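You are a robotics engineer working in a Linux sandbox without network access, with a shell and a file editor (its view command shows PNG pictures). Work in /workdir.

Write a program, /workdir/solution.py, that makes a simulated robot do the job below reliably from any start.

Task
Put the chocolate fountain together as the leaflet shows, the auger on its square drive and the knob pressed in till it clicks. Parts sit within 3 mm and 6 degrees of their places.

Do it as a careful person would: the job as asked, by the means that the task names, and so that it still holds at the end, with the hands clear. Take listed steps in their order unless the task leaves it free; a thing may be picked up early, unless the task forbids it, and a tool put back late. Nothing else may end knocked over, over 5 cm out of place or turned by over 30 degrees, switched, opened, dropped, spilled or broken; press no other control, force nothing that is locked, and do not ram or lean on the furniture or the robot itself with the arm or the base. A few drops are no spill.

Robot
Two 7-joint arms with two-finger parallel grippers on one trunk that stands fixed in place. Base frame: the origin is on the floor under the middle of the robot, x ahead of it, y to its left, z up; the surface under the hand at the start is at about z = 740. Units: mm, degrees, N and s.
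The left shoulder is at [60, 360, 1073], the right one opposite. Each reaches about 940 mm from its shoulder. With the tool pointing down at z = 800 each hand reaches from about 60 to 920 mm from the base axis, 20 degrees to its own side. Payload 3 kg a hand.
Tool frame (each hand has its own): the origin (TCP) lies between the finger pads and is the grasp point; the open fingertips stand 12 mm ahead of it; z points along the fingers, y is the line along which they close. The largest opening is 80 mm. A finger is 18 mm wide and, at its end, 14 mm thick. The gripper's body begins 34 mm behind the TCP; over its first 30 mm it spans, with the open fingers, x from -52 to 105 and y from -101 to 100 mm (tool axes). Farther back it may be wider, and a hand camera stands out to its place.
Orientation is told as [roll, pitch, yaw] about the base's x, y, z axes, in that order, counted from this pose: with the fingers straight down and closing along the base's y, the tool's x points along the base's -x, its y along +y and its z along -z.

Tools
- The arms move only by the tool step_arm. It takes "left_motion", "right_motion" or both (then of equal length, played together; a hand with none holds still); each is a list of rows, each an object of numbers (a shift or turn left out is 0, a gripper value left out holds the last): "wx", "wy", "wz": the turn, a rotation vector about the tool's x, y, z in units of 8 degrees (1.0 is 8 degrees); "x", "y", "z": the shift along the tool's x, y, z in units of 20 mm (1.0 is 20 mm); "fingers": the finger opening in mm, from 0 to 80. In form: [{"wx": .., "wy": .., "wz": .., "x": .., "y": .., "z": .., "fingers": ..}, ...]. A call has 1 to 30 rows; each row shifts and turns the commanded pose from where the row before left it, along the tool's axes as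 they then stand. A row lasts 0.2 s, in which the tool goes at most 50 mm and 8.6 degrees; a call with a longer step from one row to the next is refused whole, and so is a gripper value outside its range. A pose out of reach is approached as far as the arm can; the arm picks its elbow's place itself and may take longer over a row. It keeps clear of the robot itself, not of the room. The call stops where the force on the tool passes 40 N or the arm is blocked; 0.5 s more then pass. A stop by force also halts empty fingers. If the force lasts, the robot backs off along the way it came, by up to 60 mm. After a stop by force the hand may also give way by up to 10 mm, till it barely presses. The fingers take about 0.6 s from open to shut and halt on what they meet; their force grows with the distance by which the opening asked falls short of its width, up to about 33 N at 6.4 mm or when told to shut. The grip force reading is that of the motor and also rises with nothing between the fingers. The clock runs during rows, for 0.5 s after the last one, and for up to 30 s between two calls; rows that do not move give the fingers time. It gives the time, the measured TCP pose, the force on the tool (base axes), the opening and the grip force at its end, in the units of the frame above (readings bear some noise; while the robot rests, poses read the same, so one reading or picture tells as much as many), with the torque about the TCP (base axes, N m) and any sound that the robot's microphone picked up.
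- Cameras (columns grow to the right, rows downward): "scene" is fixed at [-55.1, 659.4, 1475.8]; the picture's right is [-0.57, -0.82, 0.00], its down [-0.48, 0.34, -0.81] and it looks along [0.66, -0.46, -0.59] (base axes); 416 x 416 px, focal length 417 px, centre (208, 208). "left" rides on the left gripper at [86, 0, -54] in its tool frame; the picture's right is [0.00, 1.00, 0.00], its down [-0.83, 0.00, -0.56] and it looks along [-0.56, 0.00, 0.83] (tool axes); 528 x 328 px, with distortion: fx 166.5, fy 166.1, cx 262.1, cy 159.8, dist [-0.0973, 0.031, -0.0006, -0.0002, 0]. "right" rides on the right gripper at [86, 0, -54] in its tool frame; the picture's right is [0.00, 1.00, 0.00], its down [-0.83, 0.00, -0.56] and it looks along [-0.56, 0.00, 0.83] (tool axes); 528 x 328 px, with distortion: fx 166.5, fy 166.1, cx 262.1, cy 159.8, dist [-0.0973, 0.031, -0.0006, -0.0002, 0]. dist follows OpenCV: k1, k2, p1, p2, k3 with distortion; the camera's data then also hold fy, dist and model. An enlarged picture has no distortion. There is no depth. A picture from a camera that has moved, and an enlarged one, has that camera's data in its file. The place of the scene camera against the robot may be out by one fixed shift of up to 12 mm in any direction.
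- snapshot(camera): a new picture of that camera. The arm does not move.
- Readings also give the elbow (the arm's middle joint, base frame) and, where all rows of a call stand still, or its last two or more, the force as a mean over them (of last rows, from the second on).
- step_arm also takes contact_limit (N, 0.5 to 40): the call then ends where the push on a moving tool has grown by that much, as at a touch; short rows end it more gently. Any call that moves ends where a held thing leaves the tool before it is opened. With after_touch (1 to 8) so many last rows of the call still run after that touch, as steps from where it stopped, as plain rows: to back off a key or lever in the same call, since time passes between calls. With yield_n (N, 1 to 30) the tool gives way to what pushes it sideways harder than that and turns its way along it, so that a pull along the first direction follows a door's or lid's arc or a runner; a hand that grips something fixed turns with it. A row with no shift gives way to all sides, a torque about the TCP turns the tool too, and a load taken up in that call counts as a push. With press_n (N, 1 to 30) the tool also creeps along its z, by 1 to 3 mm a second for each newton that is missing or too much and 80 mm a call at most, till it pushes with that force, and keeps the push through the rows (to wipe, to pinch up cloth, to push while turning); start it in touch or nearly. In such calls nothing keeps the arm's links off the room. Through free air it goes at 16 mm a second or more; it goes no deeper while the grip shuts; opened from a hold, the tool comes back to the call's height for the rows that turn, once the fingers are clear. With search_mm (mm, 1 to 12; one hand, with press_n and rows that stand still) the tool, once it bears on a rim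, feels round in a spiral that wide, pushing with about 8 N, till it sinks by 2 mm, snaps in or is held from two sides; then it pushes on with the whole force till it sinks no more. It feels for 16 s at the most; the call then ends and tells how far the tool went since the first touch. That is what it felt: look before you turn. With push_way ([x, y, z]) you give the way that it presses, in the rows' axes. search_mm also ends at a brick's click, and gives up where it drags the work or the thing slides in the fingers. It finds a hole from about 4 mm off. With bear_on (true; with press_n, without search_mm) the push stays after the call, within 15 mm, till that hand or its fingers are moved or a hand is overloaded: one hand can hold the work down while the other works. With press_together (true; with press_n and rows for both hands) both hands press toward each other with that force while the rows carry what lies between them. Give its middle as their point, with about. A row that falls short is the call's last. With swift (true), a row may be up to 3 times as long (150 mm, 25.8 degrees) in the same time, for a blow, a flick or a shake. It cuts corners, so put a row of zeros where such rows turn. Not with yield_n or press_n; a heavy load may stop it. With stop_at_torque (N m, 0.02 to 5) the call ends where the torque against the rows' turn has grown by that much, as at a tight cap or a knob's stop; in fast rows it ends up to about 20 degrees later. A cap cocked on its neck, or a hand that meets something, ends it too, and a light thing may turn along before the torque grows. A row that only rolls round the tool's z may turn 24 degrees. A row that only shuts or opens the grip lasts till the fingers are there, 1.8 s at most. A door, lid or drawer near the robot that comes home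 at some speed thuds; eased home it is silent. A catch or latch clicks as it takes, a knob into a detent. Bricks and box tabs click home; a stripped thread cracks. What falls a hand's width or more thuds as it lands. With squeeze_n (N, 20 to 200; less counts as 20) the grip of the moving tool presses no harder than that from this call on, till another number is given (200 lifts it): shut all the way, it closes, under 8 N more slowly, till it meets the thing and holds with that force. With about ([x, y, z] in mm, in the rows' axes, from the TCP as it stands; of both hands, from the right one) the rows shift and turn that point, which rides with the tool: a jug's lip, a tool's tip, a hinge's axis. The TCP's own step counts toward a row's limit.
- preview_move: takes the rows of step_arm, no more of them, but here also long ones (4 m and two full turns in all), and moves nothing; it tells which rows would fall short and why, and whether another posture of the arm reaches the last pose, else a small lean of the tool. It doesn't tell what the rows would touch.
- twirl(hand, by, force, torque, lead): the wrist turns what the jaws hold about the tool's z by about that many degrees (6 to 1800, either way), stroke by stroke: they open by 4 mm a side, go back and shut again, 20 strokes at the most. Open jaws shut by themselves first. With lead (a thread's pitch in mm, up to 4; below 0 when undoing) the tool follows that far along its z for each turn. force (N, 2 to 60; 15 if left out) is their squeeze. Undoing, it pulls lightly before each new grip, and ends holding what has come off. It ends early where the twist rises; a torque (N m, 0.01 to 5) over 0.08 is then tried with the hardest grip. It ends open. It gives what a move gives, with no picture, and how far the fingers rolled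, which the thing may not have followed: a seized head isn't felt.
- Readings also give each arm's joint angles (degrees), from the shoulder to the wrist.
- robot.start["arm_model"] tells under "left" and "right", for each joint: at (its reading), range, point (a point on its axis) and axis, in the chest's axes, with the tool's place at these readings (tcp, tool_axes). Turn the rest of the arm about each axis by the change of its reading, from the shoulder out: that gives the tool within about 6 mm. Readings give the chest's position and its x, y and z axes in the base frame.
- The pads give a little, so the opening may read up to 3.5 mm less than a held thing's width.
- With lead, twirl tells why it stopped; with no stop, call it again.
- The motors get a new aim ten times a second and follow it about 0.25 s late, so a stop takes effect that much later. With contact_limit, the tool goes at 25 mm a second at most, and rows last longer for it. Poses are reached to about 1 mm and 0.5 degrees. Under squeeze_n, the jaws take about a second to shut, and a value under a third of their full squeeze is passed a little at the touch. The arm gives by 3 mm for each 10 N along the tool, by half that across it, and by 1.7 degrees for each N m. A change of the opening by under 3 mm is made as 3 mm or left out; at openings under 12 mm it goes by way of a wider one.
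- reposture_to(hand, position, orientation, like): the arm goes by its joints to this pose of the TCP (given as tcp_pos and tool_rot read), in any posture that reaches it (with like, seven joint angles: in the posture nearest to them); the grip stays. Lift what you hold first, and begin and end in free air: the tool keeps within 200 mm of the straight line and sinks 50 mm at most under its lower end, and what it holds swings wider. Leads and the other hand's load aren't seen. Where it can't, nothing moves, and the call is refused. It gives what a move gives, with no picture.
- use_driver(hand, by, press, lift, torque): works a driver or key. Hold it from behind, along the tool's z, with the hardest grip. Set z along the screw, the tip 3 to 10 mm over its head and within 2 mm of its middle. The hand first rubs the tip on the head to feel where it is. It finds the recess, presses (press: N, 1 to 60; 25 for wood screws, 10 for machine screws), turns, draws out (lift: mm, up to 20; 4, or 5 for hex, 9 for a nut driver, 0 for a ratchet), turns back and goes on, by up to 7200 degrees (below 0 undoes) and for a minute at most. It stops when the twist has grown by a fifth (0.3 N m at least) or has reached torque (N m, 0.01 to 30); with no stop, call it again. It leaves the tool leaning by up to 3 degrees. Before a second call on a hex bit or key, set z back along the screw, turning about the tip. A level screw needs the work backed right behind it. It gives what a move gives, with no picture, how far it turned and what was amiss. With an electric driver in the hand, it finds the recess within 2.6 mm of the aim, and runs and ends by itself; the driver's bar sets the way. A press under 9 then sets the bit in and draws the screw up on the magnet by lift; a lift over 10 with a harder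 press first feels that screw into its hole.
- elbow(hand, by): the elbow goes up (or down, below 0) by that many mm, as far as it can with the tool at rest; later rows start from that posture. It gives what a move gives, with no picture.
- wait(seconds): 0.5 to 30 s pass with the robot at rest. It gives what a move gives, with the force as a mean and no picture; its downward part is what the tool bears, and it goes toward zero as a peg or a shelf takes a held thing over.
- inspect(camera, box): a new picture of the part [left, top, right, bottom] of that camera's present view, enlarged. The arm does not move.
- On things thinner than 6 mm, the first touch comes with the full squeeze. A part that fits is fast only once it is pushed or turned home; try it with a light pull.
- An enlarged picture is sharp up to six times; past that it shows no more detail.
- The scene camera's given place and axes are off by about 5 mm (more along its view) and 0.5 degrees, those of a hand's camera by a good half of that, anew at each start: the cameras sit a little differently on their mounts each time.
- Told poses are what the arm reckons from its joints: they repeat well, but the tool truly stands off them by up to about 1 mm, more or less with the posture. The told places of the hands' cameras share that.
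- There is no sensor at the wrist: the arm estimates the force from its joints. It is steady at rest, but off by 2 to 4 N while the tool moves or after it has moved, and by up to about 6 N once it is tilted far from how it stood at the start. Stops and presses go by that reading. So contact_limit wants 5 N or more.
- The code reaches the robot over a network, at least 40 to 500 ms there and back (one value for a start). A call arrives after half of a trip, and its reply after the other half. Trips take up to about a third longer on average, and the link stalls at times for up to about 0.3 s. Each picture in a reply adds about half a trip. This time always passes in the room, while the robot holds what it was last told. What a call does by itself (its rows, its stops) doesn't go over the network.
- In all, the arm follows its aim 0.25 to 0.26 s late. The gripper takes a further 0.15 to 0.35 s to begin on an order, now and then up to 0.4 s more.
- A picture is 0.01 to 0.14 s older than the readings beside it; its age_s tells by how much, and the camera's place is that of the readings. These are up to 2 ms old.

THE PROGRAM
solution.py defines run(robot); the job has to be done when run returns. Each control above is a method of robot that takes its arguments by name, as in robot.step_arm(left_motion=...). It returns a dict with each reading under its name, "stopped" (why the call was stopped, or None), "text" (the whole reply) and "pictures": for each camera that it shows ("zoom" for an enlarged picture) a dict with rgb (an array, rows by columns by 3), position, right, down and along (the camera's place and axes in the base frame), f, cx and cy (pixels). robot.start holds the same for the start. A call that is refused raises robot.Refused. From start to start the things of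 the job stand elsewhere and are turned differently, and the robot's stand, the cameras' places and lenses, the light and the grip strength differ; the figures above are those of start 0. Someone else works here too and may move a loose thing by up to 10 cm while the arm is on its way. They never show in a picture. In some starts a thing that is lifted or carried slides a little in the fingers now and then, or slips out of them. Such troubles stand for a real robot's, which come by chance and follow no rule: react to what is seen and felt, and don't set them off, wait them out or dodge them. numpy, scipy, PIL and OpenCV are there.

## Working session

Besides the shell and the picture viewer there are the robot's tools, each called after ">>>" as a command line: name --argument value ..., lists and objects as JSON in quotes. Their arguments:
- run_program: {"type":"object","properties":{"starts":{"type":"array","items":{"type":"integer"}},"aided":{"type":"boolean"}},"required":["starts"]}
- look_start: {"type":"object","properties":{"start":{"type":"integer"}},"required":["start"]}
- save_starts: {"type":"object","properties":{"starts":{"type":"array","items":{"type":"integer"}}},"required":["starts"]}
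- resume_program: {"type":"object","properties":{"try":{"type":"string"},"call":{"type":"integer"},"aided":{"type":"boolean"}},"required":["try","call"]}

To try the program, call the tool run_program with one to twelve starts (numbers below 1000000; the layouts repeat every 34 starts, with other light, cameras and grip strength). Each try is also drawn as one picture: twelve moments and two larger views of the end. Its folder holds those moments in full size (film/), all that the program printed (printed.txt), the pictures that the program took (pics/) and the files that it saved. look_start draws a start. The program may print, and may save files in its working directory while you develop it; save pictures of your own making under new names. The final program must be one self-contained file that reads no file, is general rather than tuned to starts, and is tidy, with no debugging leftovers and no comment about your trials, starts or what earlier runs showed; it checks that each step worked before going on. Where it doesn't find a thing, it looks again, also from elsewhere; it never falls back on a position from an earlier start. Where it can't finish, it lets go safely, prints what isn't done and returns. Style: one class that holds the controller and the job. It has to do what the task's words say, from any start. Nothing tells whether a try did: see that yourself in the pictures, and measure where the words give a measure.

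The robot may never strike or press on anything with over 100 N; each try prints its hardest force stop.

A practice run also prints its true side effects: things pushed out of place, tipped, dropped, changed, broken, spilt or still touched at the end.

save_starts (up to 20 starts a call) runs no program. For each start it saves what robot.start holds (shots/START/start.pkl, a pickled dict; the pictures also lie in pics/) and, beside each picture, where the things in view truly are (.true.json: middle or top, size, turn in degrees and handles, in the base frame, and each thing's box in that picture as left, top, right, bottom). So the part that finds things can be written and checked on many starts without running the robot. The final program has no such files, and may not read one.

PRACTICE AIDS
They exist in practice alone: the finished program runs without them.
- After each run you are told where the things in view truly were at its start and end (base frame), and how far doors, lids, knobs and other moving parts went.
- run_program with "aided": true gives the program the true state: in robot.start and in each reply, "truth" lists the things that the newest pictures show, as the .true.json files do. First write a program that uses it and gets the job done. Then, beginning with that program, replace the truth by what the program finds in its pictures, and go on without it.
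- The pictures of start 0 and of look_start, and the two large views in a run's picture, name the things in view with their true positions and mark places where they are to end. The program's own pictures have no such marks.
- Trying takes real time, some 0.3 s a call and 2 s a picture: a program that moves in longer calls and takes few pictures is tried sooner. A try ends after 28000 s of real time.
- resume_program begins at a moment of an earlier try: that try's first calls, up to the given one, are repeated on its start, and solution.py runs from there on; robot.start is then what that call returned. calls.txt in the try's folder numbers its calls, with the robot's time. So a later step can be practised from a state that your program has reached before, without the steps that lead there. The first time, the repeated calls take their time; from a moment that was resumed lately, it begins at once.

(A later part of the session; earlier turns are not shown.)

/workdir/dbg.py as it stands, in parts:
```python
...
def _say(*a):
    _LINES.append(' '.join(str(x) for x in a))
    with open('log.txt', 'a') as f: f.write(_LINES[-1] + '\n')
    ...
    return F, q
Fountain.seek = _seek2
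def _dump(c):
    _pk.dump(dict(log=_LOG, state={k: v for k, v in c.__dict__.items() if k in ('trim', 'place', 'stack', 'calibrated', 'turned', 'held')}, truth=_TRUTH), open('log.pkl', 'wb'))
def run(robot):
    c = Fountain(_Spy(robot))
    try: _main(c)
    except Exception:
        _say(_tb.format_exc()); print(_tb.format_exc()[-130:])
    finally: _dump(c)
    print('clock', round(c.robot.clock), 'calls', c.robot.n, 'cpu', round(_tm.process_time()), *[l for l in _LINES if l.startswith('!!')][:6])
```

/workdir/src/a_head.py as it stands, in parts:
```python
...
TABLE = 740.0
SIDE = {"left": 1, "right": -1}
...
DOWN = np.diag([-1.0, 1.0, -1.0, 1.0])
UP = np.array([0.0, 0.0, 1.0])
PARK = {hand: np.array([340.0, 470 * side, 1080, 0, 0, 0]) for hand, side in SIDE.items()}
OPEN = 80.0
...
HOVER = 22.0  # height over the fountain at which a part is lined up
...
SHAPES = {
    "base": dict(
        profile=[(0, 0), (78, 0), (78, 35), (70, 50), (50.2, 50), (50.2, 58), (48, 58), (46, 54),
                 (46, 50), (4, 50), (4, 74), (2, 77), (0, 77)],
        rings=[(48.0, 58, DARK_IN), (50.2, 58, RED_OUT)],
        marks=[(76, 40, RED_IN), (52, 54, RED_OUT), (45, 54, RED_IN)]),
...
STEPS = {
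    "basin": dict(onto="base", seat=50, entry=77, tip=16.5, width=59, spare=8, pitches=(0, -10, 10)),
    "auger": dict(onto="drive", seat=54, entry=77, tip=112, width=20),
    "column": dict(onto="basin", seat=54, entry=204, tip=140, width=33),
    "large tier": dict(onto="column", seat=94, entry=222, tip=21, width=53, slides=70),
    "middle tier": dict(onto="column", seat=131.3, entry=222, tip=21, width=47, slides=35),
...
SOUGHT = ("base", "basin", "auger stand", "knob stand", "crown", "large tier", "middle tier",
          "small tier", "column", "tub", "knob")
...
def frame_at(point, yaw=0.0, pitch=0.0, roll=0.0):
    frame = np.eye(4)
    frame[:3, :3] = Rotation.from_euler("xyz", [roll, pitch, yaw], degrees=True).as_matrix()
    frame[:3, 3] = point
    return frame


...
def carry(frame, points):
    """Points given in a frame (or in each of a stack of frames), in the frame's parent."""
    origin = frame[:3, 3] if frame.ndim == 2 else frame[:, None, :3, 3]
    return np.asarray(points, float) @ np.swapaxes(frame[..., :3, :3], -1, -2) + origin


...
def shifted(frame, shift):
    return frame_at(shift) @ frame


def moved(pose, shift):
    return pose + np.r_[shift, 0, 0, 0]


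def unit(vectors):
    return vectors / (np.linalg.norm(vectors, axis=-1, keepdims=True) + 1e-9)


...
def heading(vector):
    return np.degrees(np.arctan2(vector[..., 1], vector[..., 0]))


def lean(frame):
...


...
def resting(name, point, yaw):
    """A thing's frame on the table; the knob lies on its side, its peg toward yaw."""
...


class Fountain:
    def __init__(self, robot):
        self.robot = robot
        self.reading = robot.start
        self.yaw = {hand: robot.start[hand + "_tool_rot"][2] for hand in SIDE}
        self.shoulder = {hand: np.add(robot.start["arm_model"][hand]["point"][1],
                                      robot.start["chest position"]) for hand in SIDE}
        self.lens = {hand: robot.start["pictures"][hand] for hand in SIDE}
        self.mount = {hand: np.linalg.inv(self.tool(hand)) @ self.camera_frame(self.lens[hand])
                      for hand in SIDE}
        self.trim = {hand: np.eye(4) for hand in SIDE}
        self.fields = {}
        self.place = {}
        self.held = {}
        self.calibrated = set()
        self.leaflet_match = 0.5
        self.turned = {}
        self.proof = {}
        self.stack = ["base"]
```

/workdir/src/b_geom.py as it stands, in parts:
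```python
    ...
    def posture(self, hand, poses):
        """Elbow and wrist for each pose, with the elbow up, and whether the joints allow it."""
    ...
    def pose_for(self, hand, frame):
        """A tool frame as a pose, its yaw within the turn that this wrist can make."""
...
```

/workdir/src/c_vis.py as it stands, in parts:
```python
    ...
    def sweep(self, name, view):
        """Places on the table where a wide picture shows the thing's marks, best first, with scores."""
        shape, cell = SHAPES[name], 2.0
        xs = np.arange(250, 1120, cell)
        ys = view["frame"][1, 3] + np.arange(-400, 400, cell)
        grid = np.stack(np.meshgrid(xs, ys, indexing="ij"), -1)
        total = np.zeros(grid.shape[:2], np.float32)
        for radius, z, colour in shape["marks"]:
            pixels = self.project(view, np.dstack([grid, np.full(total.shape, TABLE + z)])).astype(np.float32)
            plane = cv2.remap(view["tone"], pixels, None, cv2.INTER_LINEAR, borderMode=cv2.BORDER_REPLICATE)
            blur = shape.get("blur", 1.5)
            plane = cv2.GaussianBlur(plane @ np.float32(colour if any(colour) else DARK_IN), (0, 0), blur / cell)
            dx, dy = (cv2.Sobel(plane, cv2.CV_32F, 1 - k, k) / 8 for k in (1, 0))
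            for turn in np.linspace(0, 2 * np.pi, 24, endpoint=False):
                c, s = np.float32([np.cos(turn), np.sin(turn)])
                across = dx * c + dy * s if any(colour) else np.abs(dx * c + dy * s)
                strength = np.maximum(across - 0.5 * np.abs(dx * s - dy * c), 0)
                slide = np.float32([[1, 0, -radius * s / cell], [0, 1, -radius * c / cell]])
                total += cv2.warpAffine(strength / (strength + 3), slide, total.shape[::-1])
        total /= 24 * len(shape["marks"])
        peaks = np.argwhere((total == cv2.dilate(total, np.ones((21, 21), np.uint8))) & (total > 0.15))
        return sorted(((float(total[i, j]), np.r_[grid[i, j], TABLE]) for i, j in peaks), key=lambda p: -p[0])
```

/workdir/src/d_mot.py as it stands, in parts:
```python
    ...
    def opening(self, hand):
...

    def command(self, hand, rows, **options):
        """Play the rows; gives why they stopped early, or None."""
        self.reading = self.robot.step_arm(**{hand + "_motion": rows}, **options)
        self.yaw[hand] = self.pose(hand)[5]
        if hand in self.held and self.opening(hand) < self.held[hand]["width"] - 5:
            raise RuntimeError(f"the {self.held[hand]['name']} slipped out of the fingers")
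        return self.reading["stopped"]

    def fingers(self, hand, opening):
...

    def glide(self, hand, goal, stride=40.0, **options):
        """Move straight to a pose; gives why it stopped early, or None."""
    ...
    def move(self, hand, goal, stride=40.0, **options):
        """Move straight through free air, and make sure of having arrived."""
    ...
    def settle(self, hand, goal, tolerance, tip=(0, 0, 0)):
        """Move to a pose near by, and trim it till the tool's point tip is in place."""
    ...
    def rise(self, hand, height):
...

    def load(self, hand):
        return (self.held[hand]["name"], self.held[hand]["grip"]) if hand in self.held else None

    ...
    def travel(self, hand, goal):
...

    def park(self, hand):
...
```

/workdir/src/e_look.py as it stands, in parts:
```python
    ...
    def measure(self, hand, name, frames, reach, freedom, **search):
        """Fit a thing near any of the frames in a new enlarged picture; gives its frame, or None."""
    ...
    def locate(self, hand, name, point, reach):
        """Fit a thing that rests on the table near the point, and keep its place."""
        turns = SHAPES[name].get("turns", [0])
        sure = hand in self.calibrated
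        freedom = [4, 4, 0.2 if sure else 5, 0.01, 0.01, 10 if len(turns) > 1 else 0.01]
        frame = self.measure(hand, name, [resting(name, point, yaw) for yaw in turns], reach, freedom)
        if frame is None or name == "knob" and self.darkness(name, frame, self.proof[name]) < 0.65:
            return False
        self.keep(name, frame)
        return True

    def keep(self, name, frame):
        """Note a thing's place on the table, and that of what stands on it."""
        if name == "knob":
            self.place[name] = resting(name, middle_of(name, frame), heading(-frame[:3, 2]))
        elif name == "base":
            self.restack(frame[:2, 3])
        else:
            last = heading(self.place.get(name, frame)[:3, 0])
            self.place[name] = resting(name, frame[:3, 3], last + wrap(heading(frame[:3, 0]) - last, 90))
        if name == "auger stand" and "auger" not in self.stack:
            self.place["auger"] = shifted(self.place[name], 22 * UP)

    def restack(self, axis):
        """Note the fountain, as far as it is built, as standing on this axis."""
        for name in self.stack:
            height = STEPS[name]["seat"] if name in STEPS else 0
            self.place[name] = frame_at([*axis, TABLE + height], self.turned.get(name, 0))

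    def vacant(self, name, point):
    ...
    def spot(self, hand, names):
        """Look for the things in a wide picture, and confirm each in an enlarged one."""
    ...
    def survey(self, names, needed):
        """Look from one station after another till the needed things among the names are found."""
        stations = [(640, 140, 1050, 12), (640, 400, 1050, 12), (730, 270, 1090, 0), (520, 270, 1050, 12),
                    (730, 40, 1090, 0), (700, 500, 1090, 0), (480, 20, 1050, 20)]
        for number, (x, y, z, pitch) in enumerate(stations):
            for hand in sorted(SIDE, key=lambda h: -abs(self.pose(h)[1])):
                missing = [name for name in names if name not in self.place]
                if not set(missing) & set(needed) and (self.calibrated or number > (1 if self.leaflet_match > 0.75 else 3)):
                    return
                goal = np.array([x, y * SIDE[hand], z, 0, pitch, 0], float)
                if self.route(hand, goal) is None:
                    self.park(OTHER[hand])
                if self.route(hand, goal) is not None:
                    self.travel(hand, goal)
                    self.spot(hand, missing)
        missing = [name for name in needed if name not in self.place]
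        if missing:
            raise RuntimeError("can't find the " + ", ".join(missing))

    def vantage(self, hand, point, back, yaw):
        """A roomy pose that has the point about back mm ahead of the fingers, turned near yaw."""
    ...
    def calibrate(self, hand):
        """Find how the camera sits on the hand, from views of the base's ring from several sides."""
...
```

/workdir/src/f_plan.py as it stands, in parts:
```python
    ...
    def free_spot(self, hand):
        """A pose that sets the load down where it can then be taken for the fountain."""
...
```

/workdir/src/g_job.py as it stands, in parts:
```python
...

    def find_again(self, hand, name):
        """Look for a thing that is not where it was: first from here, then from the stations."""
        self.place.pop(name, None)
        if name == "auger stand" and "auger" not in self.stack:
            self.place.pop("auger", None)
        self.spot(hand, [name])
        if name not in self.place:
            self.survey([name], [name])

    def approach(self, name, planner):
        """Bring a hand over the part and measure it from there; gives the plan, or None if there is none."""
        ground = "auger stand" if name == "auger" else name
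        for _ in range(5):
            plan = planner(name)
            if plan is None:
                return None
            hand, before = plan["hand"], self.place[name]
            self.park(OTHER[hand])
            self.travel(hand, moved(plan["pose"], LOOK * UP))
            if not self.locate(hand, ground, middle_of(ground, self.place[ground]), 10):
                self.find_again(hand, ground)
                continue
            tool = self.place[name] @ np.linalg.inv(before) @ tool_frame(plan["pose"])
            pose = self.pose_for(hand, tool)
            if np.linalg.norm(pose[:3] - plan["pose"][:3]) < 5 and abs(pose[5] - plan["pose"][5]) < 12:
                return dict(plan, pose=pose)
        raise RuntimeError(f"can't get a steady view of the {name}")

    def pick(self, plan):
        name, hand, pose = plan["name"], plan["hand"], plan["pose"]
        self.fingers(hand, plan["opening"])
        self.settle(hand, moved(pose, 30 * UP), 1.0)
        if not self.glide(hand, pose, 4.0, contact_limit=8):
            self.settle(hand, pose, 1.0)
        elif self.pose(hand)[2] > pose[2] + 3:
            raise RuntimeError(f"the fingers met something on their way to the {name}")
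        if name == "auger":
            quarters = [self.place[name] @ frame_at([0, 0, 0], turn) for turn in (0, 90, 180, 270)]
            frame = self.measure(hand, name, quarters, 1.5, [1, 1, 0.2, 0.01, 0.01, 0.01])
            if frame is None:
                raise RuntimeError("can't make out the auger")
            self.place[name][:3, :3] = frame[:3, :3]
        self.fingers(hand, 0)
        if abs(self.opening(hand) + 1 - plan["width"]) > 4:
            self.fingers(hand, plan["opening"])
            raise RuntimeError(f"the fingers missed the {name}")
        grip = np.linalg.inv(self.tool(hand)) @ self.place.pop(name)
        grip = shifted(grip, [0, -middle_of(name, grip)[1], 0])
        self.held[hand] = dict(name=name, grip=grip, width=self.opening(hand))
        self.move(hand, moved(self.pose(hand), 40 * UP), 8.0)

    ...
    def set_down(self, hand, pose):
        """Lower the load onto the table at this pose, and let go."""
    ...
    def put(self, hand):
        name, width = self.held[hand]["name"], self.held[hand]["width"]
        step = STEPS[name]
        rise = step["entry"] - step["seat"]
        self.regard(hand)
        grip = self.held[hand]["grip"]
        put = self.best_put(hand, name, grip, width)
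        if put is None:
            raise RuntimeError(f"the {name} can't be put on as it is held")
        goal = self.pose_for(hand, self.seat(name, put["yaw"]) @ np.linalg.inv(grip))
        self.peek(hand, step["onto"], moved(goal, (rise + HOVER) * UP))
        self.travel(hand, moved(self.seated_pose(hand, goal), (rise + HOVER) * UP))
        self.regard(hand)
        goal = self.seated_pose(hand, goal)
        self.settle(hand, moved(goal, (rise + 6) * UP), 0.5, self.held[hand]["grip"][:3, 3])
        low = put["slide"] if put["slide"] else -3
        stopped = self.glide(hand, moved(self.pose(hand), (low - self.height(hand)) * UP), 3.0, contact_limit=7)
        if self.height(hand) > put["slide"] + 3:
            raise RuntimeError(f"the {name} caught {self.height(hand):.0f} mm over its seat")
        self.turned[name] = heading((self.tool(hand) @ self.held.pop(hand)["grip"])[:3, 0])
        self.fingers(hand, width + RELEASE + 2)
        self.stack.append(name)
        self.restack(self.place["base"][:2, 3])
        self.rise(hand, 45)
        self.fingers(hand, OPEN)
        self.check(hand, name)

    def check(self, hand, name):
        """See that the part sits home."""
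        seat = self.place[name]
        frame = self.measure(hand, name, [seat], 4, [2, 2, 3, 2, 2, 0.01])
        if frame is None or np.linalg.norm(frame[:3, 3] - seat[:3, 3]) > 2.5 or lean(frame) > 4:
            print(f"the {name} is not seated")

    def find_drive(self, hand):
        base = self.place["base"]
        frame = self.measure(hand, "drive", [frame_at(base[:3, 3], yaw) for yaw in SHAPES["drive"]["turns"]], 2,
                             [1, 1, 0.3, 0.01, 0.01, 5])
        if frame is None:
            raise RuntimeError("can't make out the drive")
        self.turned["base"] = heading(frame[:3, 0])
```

```bash
cd /workdir; python3 - <<'E'
s=open('src/g_job.py').read()
a=s.index('    def find_again'); b=s.index('    def approach')
s=s[:a]+'''    def find_again(self, hand, name):
        """Look for a thing that is not where it was: first from here, then from the stations."""
        gone = list(self.stack) if name in self.stack else [name]
        for other in gone + ["auger"] * (name == "auger stand" and "auger" not in self.stack):
            self.place.pop(other, None)
        if hand not in self.held:
            self.spot(hand, [name])
        if name not in self.place:
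            self.retreat(hand)
            self.survey([name], [name])

'''+s[b:]
a=s.index('    def check(self')
s=s[:a]+'''    def check(self, hand, name):
        """Whether the part is seen to sit home; if it is seen elsewhere, its place is noted."""
        seat = self.seat(name, self.turned.get(name, 0))
        for height in (0, 6):
            frame = self.measure(hand, name, [shifted(seat, height * UP)], 4, [2, 2, 3, 2, 2, 0.01])
            if frame is not None:
                return np.linalg.norm(frame[:3, 3] - seat[:3, 3]) < 3 and lean(frame) < 4
        return False

    def find_drive(self, hand):
        """Measure how the square drive is turned."""
        frames = [frame_at(self.place["base"][:3, 3], yaw) for yaw in SHAPES["drive"]["turns"]]
        frame = self.measure(hand, "drive", frames, 2, [1, 1, 0.3, 0.01, 0.01, 5])
        if frame is None:
            raise RuntimeError("can't make out the drive")
        self.turned["base"] = heading(frame[:3, 0])
        self.restack(frame[:2, 3])

    def press_knob(self):
        """Press on the knob with shut fingers, harder step by step, till it clicks."""
        top = carry(self.place["knob"], 39 * UP)
        hand = min(SIDE, key=lambda h: np.linalg.norm(self.pose(h)[:3] - top))
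        self.travel(hand, self.vantage(hand, top, 55, self.pose(hand)[5]))
        frame = self.measure(hand, "knob", [self.place["knob"]], 4, [2, 2, 2, 2, 2, 0.01])
        if frame is None or lean(frame) > 8:
            raise RuntimeError("the knob doesn't stand in the crown")
        top = carry(frame, 39 * UP)
        self.fingers(hand, 0)
        pose = self.pose(hand)
        touch = frame_at(top, pose[5], pose[4]) @ DOWN @ frame_at([8 * np.sign(pose[4].round(-1)), 0, -12])
        touch = self.pose_for(hand, touch)
        self.settle(hand, moved(touch, 8 * UP), 0.7)
        idle = self.reading[hand + "_ft_force"][2]
        self.glide(hand, moved(touch, -4 * UP), 1.5, contact_limit=5)
        while not self.clicked and self.reading[hand + "_ft_force"][2] - idle < 33 and self.pose(hand)[2] > touch[2] - 6:
            if self.glide(hand, moved(self.pose(hand), -1.5 * UP)):
                break
        self.rise(hand, 50)
        self.fingers(hand, OPEN)
        if not self.clicked:
            raise RuntimeError("the knob didn't click")
        if not self.check(hand, "knob"):
            raise RuntimeError("the knob doesn't sit home")

'''
s=s.replace('''        self.rise(hand, 45)
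        self.fingers(hand, OPEN)
        self.check(hand, name)
''','''        self.rise(hand, 45)
        self.fingers(hand, OPEN)
        if name != "knob" and not self.check(hand, name):
            print("CHECK FAILED", name)
''')
s=s.replace('''        if frame is None:
            raise RuntimeError(f"can't make out the {name}")
        if name == "drive":''','''        if frame is None:
            self.retreat(hand)
            self.find_again(hand, [other for other in self.stack if "marks" in SHAPES[other]][-1])
            raise RuntimeError(f"the {name} wasn't where it had been")
        if name == "drive":''')
s=s.replace('''        low = put["slide"] if put["slide"] else -3
        stopped = self.glide(''','''        low = put["slide"] if put["slide"] else -3
        self.clicked = False
        self.glide(''')
s=s.replace('''            raise RuntimeError(f"the {name} caught {self.height(hand):.0f} mm over its seat")''','''            short = self.height(hand)
            self.rise(hand, rise + HOVER - short)
            raise RuntimeError(f"the {name} caught {short:.0f} mm over its seat")''')
open('src/g_job.py','w').write(s)

s=open('src/d_mot.py').read()
s=s.replace('''        if hand in self.held and self.opening(hand) < self.held[hand]["width"] - 5:
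            raise RuntimeError(f"the {self.held[hand]['name']} slipped out of the fingers")
''','''        heard = [line for line in self.reading["text"].splitlines() if "heard" in line]
        self.clicked |= any("snap" in line or "click" in line for line in heard)
        if hand in self.held and (self.opening(hand) < self.held[hand]["width"] - 5
                                  or "left the tool" in (self.reading["stopped"] or "")):
            raise RuntimeError(f"the {self.held.pop(hand)['name']} slipped out of the fingers")
''')
s=s.replace('''    def load(self''','''    def retreat(self, hand):
        """Go straight up above all that stands on the table, drawing the arm in where it must."""
        pose = self.pose(hand)
        inward = unit(np.r_[self.shoulder[hand][:2] - pose[:2], 0])
        for pull in range(0, 200, 20):
            goal = moved(pose, max(1020 - pose[2], 0) * UP + pull * inward)
            if self.posture(hand, goal)[2][0]:
                return self.move(hand, goal, 25.0)
        return self.rise(hand, 50)

    def load(self''')
open('src/d_mot.py','w').write(s)

s=open('src/e_look.py').read()
s=s.replace('''        frame = self.measure(hand, name, [resting(name, point, yaw) for yaw in turns], reach, freedom)
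''','''        frames = [shifted(resting(name, point, yaw), self.level(name) * UP) for yaw in turns]
        frame = self.measure(hand, name, frames, reach, freedom)
''').replace('''        elif name == "base":
            self.restack''','''        elif name in self.stack:
            self.restack''').replace('''            height = STEPS[name]["seat"] if name in STEPS else 0
            self.place[name] = frame_at([*axis, TABLE + height], self.turned.get(name, 0))
''','''            self.place[name] = frame_at([*axis, TABLE + self.level(name)], self.turned.get(name, 0))

    def level(self, name):
        return STEPS[name]["seat"] if name in STEPS and name in self.stack else 0
''').replace("for hand in sorted(SIDE, key=lambda h: -abs(self.pose(h)[1])):","for hand in sorted(set(SIDE) - set(self.held), key=lambda h: -abs(self.pose(h)[1])):")
open('src/e_look.py','w').write(s)
s=open('src/c_vis.py').read()
s=s.replace("np.full(total.shape, TABLE + z)","np.full(total.shape, TABLE + self.level(name) + z)")
open('src/c_vis.py','w').write(s)
s=open('src/a_head.py').read()
s=s.replace("        self.turned = {}\n","        self.turned = {}\n        self.clicked = False\n")
open('src/a_head.py','w').write(s)
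E
cat > src/h_top.py <<'E'
    # ---- the job ----

    def prepare(self):
        """Find everything, and calibrate both cameras on the base."""
        self.survey(SOUGHT, [name for name in SOUGHT if name != "tub"])
        for hand in sorted(set(SIDE) - self.calibrated, reverse=True):
            try:
                self.calibrate(hand)
            except RuntimeError:
                self.find_again(hand, "base")
                raise
        self.find_drive(min(SIDE, key=lambda h: np.linalg.norm(self.pose(h)[:3] - self.place["base"][:3, 3])))

    def fit(self, name):
        """Take a part, by way of a better place if need be, and put it on."""
        if not self.held:
            if name not in self.place:
                hand = max(SIDE, key=lambda h: np.abs(self.pose(h) - PARK[h]).max())
                self.fingers(hand, OPEN)
                self.rise(hand, 45)
                self.find_again(hand, "auger stand" if name == "auger" else name)
            plan = self.approach(name, self.plan)
            if plan is None:
                plan = self.approach(name, self.plan_shift)
                if plan is None:
                    raise RuntimeError(f"no room to take the {name}")
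                self.pick(plan)
                self.set_down(plan["hand"], self.free_spot(plan["hand"]))
                plan = self.approach(name, self.plan)
                if plan is None:
                    raise RuntimeError(f"no grip brings the {name} onto the fountain")
            self.pick(plan)
        self.put(next(iter(self.held)))

    def attempt(self, step, *arguments):
        for left in range(4, -1, -1):
            try:
                return step(*arguments)
            except RuntimeError as trouble:
                print(f"{trouble}; " + ("trying again" if left else "giving up"))
                if not left:
                    raise

    def build(self):
        self.attempt(self.prepare)
        for name in STEPS:
            self.attempt(self.fit, name)
        self.attempt(self.press_knob)
        for hand in SIDE:
            self.park(hand)
E
cat > m_all.py <<'E'
def _main(c):
    c.build()
E
python3 - <<'E'
s=open('/workdir/dbg.py').read()
s=s.replace("*[l for l in _LINES if l.startswith('!!')][:6]","'stack', len(c.stack), 'click', c.clicked")
s=s.replace("Fountain.seek = _seek2","""Fountain.seek = _seek2
_pick = Fountain.pick
def _pick2(self, p):
    _say('PLAN', p['name'], p['hand'], p['pose'], 'merit %.0f' % p['merit'], p['width']); return _pick(self, p)
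Fountain.pick = _pick2""")
open('/workdir/dbg.py','w').write(s)
E
./build.sh
```

```text
(no output)
```

>>> run_program --starts '[0,1,2,3,4,6]' --aided true

```text
start 0: the program ran to its end; ended at 403 s after 266 calls; force stops 0; side effects: cf knob is still touched; picture: runs/016_start0/film.png
truly, at the start (base frame, mm): fountain base middle [611.0, 76.0, 778.0], turned -92.0 degrees; fountain basin middle [594.0, 356.0, 757.0], turned 166.0 degrees; auger middle [789.0, 203.0, 837.0], turned -83.0 degrees; fountain column middle [779.0, -116.0, 824.0], turned -67.0 degrees; large fountain tier middle [477.0, -110.0, 756.0], turned 92.0 degrees; middle fountain tier middle [765.0, -271.0, 756.0], turned -149.0 degrees; small fountain tier middle [562.0, -349.0, 756.0], turned 20.0 degrees; fountain crown middle [791.0, -1.0, 753.0], turned 52.0 degrees; crown knob middle [748.0, 486.0, 751.0], turned -163.0 degrees; auger stand middle [789.0, 203.0, 761.0], turned -83.0 degrees; knob stand middle [765.0, 395.0, 750.0], turned -90.0 degrees
truly, at the end (base frame, mm): fountain base middle [611.0, 76.0, 778.0], turned -92.0 degrees; fountain basin middle [612.0, 76.0, 807.0], turned 135.0 degrees; auger middle [611.0, 76.0, 869.0], turned -91.0 degrees; fountain column middle [612.0, 76.0, 878.0], turned -37.0 degrees; large fountain tier middle [611.0, 75.0, 850.0], turned 107.0 degrees; middle fountain tier middle [612.0, 76.0, 888.0], turned -102.0 degrees; small fountain tier middle [612.0, 76.0, 924.0], turned 62.0 degrees; fountain crown middle [611.0, 76.0, 966.0], turned 82.0 degrees; crown knob middle [599.0, 437.0, 791.0], turned -90.0 degrees; knob stand middle [765.0, 395.0, 750.0], turned -90.0 degrees; auger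 stand middle [789.0, 203.0, 761.0], turned -83.0 degrees; leaflet middle [947.0, 359.0, 873.0], turned -90.0 degrees
the basin slipped out of the fingers; trying again
no free way for the left arm; trying again
no free way for the left arm; trying again
no free way for the left arm; trying again
no free way for the left arm; trying again
no free way for the left arm; giving up
ion.py", line 695, in travel
    raise RuntimeError(f"no free way for the {hand} arm")
RuntimeError: no free way for the left arm

clock 399 calls 266 cpu 30 stack 8 click False

start 1: the program ran to its end; ended at 379 s after 211 calls; force stops 0; side effects: cf middle is still touched; picture: runs/016_start1/film.png
truly, at the start (base frame, mm): fountain base middle [651.0, -120.0, 778.0], turned -92.0 degrees; fountain basin middle [467.0, 127.0, 757.0], turned -21.0 degrees; auger middle [750.0, 35.0, 837.0], turned -77.0 degrees; fountain column middle [803.0, -180.0, 824.0], turned -80.0 degrees; large fountain tier middle [455.0, -237.0, 756.0], turned 63.0 degrees; middle fountain tier middle [925.0, -291.0, 756.0], turned -123.0 degrees; small fountain tier middle [682.0, -442.0, 756.0], turned 105.0 degrees; fountain crown middle [655.0, 163.0, 753.0], turned -15.0 degrees; crown knob middle [782.0, 340.0, 751.0], turned -126.0 degrees; auger stand middle [750.0, 35.0, 761.0], turned -77.0 degrees; knob stand middle [727.0, 299.0, 750.0], turned -103.0 degrees; leaflet middle [949.0, 183.0, 873.0], turned -89.0 degrees
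truly, at the end (base frame, mm): fountain base middle [651.0, -120.0, 778.0], turned -92.0 degrees; fountain basin middle [651.0, -120.0, 807.0], turned -51.0 degrees; fountain column middle [651.0, -120.0, 878.0], turned -64.0 degrees; large fountain tier middle [651.0, -120.0, 850.0], turned 72.0 degrees; middle fountain tier middle [636.0, -133.0, 1001.0], turned -78.0 degrees; small fountain tier middle [682.0, -442.0, 756.0], turned 105.0 degrees; fountain crown middle [655.0, 163.0, 753.0], turned -15.0 degrees; crown knob middle [782.0, 340.0, 751.0], turned -126.0 degrees; auger stand middle [750.0, 35.0, 761.0], turned -77.0 degrees
the middle tier caught 75 mm over its seat; trying again
the middle tier caught 75 mm over its seat; trying again
the middle tier caught 76 mm over its seat; trying again
can't find the large tier; trying again
rame_at([*self.place["base"][:2, 3], TABLE + STEPS[name]["seat"]], yaw)
                      ~~~~~~~~~~^^^^^^^^
KeyError: 'base'

clock 378 calls 211 cpu 22 stack 5 click False

start 2: the program ran to its end; ended at 391 s after 234 calls; force stops 0; side effects: none; picture: runs/016_start2/film.png
truly, at the start (base frame, mm): fountain base middle [534.0, 6.0, 778.0], turned 90.0 degrees; fountain basin middle [602.0, 213.0, 757.0], turned -80.0 degrees; auger middle [761.0, 181.0, 837.0], turned -93.0 degrees; fountain column middle [872.0, -72.0, 824.0], turned -10.0 degrees; large fountain tier middle [615.0, -175.0, 756.0], turned -95.0 degrees; middle fountain tier middle [843.0, -218.0, 756.0], turned 122.0 degrees; small fountain tier middle [682.0, -333.0, 756.0], turned -154.0 degrees; fountain crown middle [677.0, 370.0, 753.0], turned 86.0 degrees; crown knob middle [785.0, 268.0, 751.0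], turned -74.0 degrees; auger stand middle [761.0, 181.0, 761.0], turned -93.0 degrees; knob stand middle [765.0, 345.0, 750.0], turned -90.0 degrees
truly, at the end (base frame, mm): fountain base middle [534.0, 6.0, 778.0], turned 90.0 degrees; fountain basin middle [534.0, 6.0, 807.0], turned -95.0 degrees; auger middle [534.0, 6.0, 869.0], turned -90.0 degrees; fountain column middle [534.0, 7.0, 878.0], turned 35.0 degrees; large fountain tier middle [534.0, 6.0, 850.0], turned -35.0 degrees; middle fountain tier middle [534.0, 7.0, 888.0], turned 152.0 degrees; small fountain tier middle [534.0, 7.0, 924.0], turned -109.0 degrees; fountain crown middle [533.0, 6.0, 966.0], turned 55.0 degrees; crown knob middle [785.0, 268.0, 751.0], turned -74.0 degrees; auger stand middle [761.0, 180.0, 761.0], turned -93.0 degrees
the basin caught 5 mm over its seat; trying again
no room to take the knob; trying again
no room to take the knob; trying again
no room to take the knob; trying again
no room to take the knob; trying again
no room to take the knob; giving up
ile "solution.py", line 1166, in fit
    raise RuntimeError(f"no room to take the {name}")
RuntimeError: no room to take the knob

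clock 390 calls 234 cpu 24 stack 8 click False

start 3: the program ran to its end; ended at 315 s after 212 calls; force stops 0; side effects: none; picture: runs/016_start3/film.png
truly, at the start (base frame, mm): fountain base middle [672.0, -72.0, 778.0], turned -86.0 degrees; fountain basin middle [542.0, 156.0, 757.0], turned 169.0 degrees; auger middle [785.0, 87.0, 837.0], turned -74.0 degrees; fountain column middle [825.0, -138.0, 824.0], turned -170.0 degrees; large fountain tier middle [546.0, -252.0, 756.0], turned 170.0 degrees; middle fountain tier middle [815.0, -293.0, 756.0], turned -27.0 degrees; small fountain tier middle [599.0, -422.0, 756.0], turned 131.0 degrees; fountain crown middle [761.0, 186.0, 753.0], turned -80.0 degrees; crown knob middle [690.0, 106.0, 751.0], turned 0.0 degrees; knob stand middle [765.0, 295.0, 750.0], turned -90.0 degrees; auger stand middle [785.0, 87.0, 761.0], turned -74.0 degrees; leaflet middle [951.0, 234.0, 873.0], turned -90.0 degrees
truly, at the end (base frame, mm): fountain base middle [672.0, -72.0, 778.0], turned -86.0 degrees; fountain basin middle [673.0, -73.0, 807.0], turned 155.0 degrees; auger middle [672.0, -72.0, 869.0], turned -86.0 degrees; fountain column middle [673.0, -73.0, 878.0], turned -157.0 degrees; large fountain tier middle [673.0, -73.0, 850.0], turned 179.0 degrees; middle fountain tier middle [673.0, -74.0, 888.0], turned -1.0 degrees; small fountain tier middle [673.0, -73.0, 924.0], turned 161.0 degrees; fountain crown middle [673.0, -73.0, 966.0], turned -65.0 degrees; crown knob middle [690.0, 106.0, 751.0], turned 0.0 degrees; auger stand middle [785.0, 87.0, 761.0], turned -74.0 degrees
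CHECK FAILED large tier
no room to take the knob; trying again
no room to take the knob; trying again
no room to take the knob; trying again
no room to take the knob; trying again
no room to take the knob; giving up
ile "solution.py", line 1166, in fit
    raise RuntimeError(f"no room to take the {name}")
RuntimeError: no room to take the knob

clock 315 calls 212 cpu 22 stack 8 click False

start 4: the program ran to its end; ended at 468 s after 261 calls; force stops 0; side effects: none; picture: runs/016_start4/film.png
truly, at the start (base frame, mm): fountain base middle [549.0, 24.0, 778.0], turned -95.0 degrees; fountain basin middle [579.0, 285.0, 757.0], turned 74.0 degrees; auger middle [763.0, 132.0, 837.0], turned -67.0 degrees; fountain column middle [833.0, -310.0, 824.0], turned 161.0 degrees; large fountain tier middle [677.0, -177.0, 756.0], turned -146.0 degrees; middle fountain tier middle [886.0, -177.0, 756.0], turned 32.0 degrees; small fountain tier middle [718.0, -462.0, 756.0], turned 105.0 degrees; fountain crown middle [782.0, -35.0, 753.0], turned -92.0 degrees; crown knob middle [770.0, 393.0, 751.0], turned -102.0 degrees; knob stand middle [765.0, 295.0, 750.0], turned -90.0 degrees; auger stand middle [763.0, 132.0, 761.0], turned -67.0 degrees; leaflet middle [954.0, 220.0, 873.0], turned -90.0 degrees
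truly, at the end (base frame, mm): fountain base middle [549.0, 24.0, 778.0], turned -95.0 degrees; fountain basin middle [550.0, 23.0, 807.0], turned 59.0 degrees; auger middle [550.0, 23.0, 869.0], turned -95.0 degrees; fountain column middle [550.0, 23.0, 878.0], turned -153.0 degrees; large fountain tier middle [550.0, 23.0, 850.0], turned -115.0 degrees; middle fountain tier middle [551.0, 23.0, 888.0], turned 62.0 degrees; small fountain tier middle [551.0, 23.0, 924.0], turned 166.0 degrees; fountain crown middle [551.0, 23.0, 966.0], turned -77.0 degrees; crown knob middle [551.0, 23.0, 977.0], turned 154.0 degrees
clock 468 calls 261 cpu 26 stack 9 click True

start 6: the program ran to its end; ended at 393 s after 271 calls; force stops 0; side effects: none; picture: runs/016_start6/film.png
truly, at the start (base frame, mm): fountain base middle [694.0, -59.0, 778.0], turned -89.0 degrees; fountain basin middle [584.0, 173.0, 757.0], turned 103.0 degrees; auger middle [844.0, 14.0, 837.0], turned -100.0 degrees; fountain column middle [727.0, -213.0, 824.0], turned 3.0 degrees; large fountain tier middle [504.0, -129.0, 756.0], turned 103.0 degrees; middle fountain tier middle [873.0, -338.0, 756.0], turned 21.0 degrees; small fountain tier middle [605.0, -375.0, 756.0], turned -131.0 degrees; fountain crown middle [828.0, 204.0, 753.0], turned 43.0 degrees; crown knob middle [818.0, 342.0, 751.0], turned -170.0 degrees; knob stand middle [815.0, 295.0, 750.0], turned -90.0 degrees; auger stand middle [844.0, 14.0, 761.0], turned -100.0 degrees; leaflet middle [1004.0, 220.0, 873.0], turned -90.0 degrees
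truly, at the end (base frame, mm): fountain base middle [694.0, -59.0, 778.0], turned -89.0 degrees; fountain basin middle [694.0, -60.0, 807.0], turned 86.0 degrees; fountain column middle [693.0, -60.0, 878.0], turned 18.0 degrees; large fountain tier middle [693.0, -59.0, 850.0], turned 105.0 degrees; middle fountain tier middle [693.0, -60.0, 888.0], turned 51.0 degrees; small fountain tier middle [693.0, -60.0, 924.0], turned -101.0 degrees; fountain crown middle [693.0, -60.0, 966.0], turned 74.0 degrees; crown knob middle [818.0, 342.0, 751.0], turned -170.0 degrees; knob stand middle [815.0, 295.0, 750.0], turned -90.0 degrees; leaflet middle [1004.0, 220.0, 873.0], turned -90.0 degrees; auger stand middle [844.0, 14.0, 761.0], turned -100.0 degrees
the basin slipped out of the fingers; trying again
no room to take the knob; trying again
no room to take the knob; trying again
no room to take the knob; trying again
no room to take the knob; trying again
no room to take the knob; giving up
ile "solution.py", line 1166, in fit
    raise RuntimeError(f"no room to take the {name}")
RuntimeError: no room to take the knob

clock 392 calls 271 cpu 32 stack 8 click False
```

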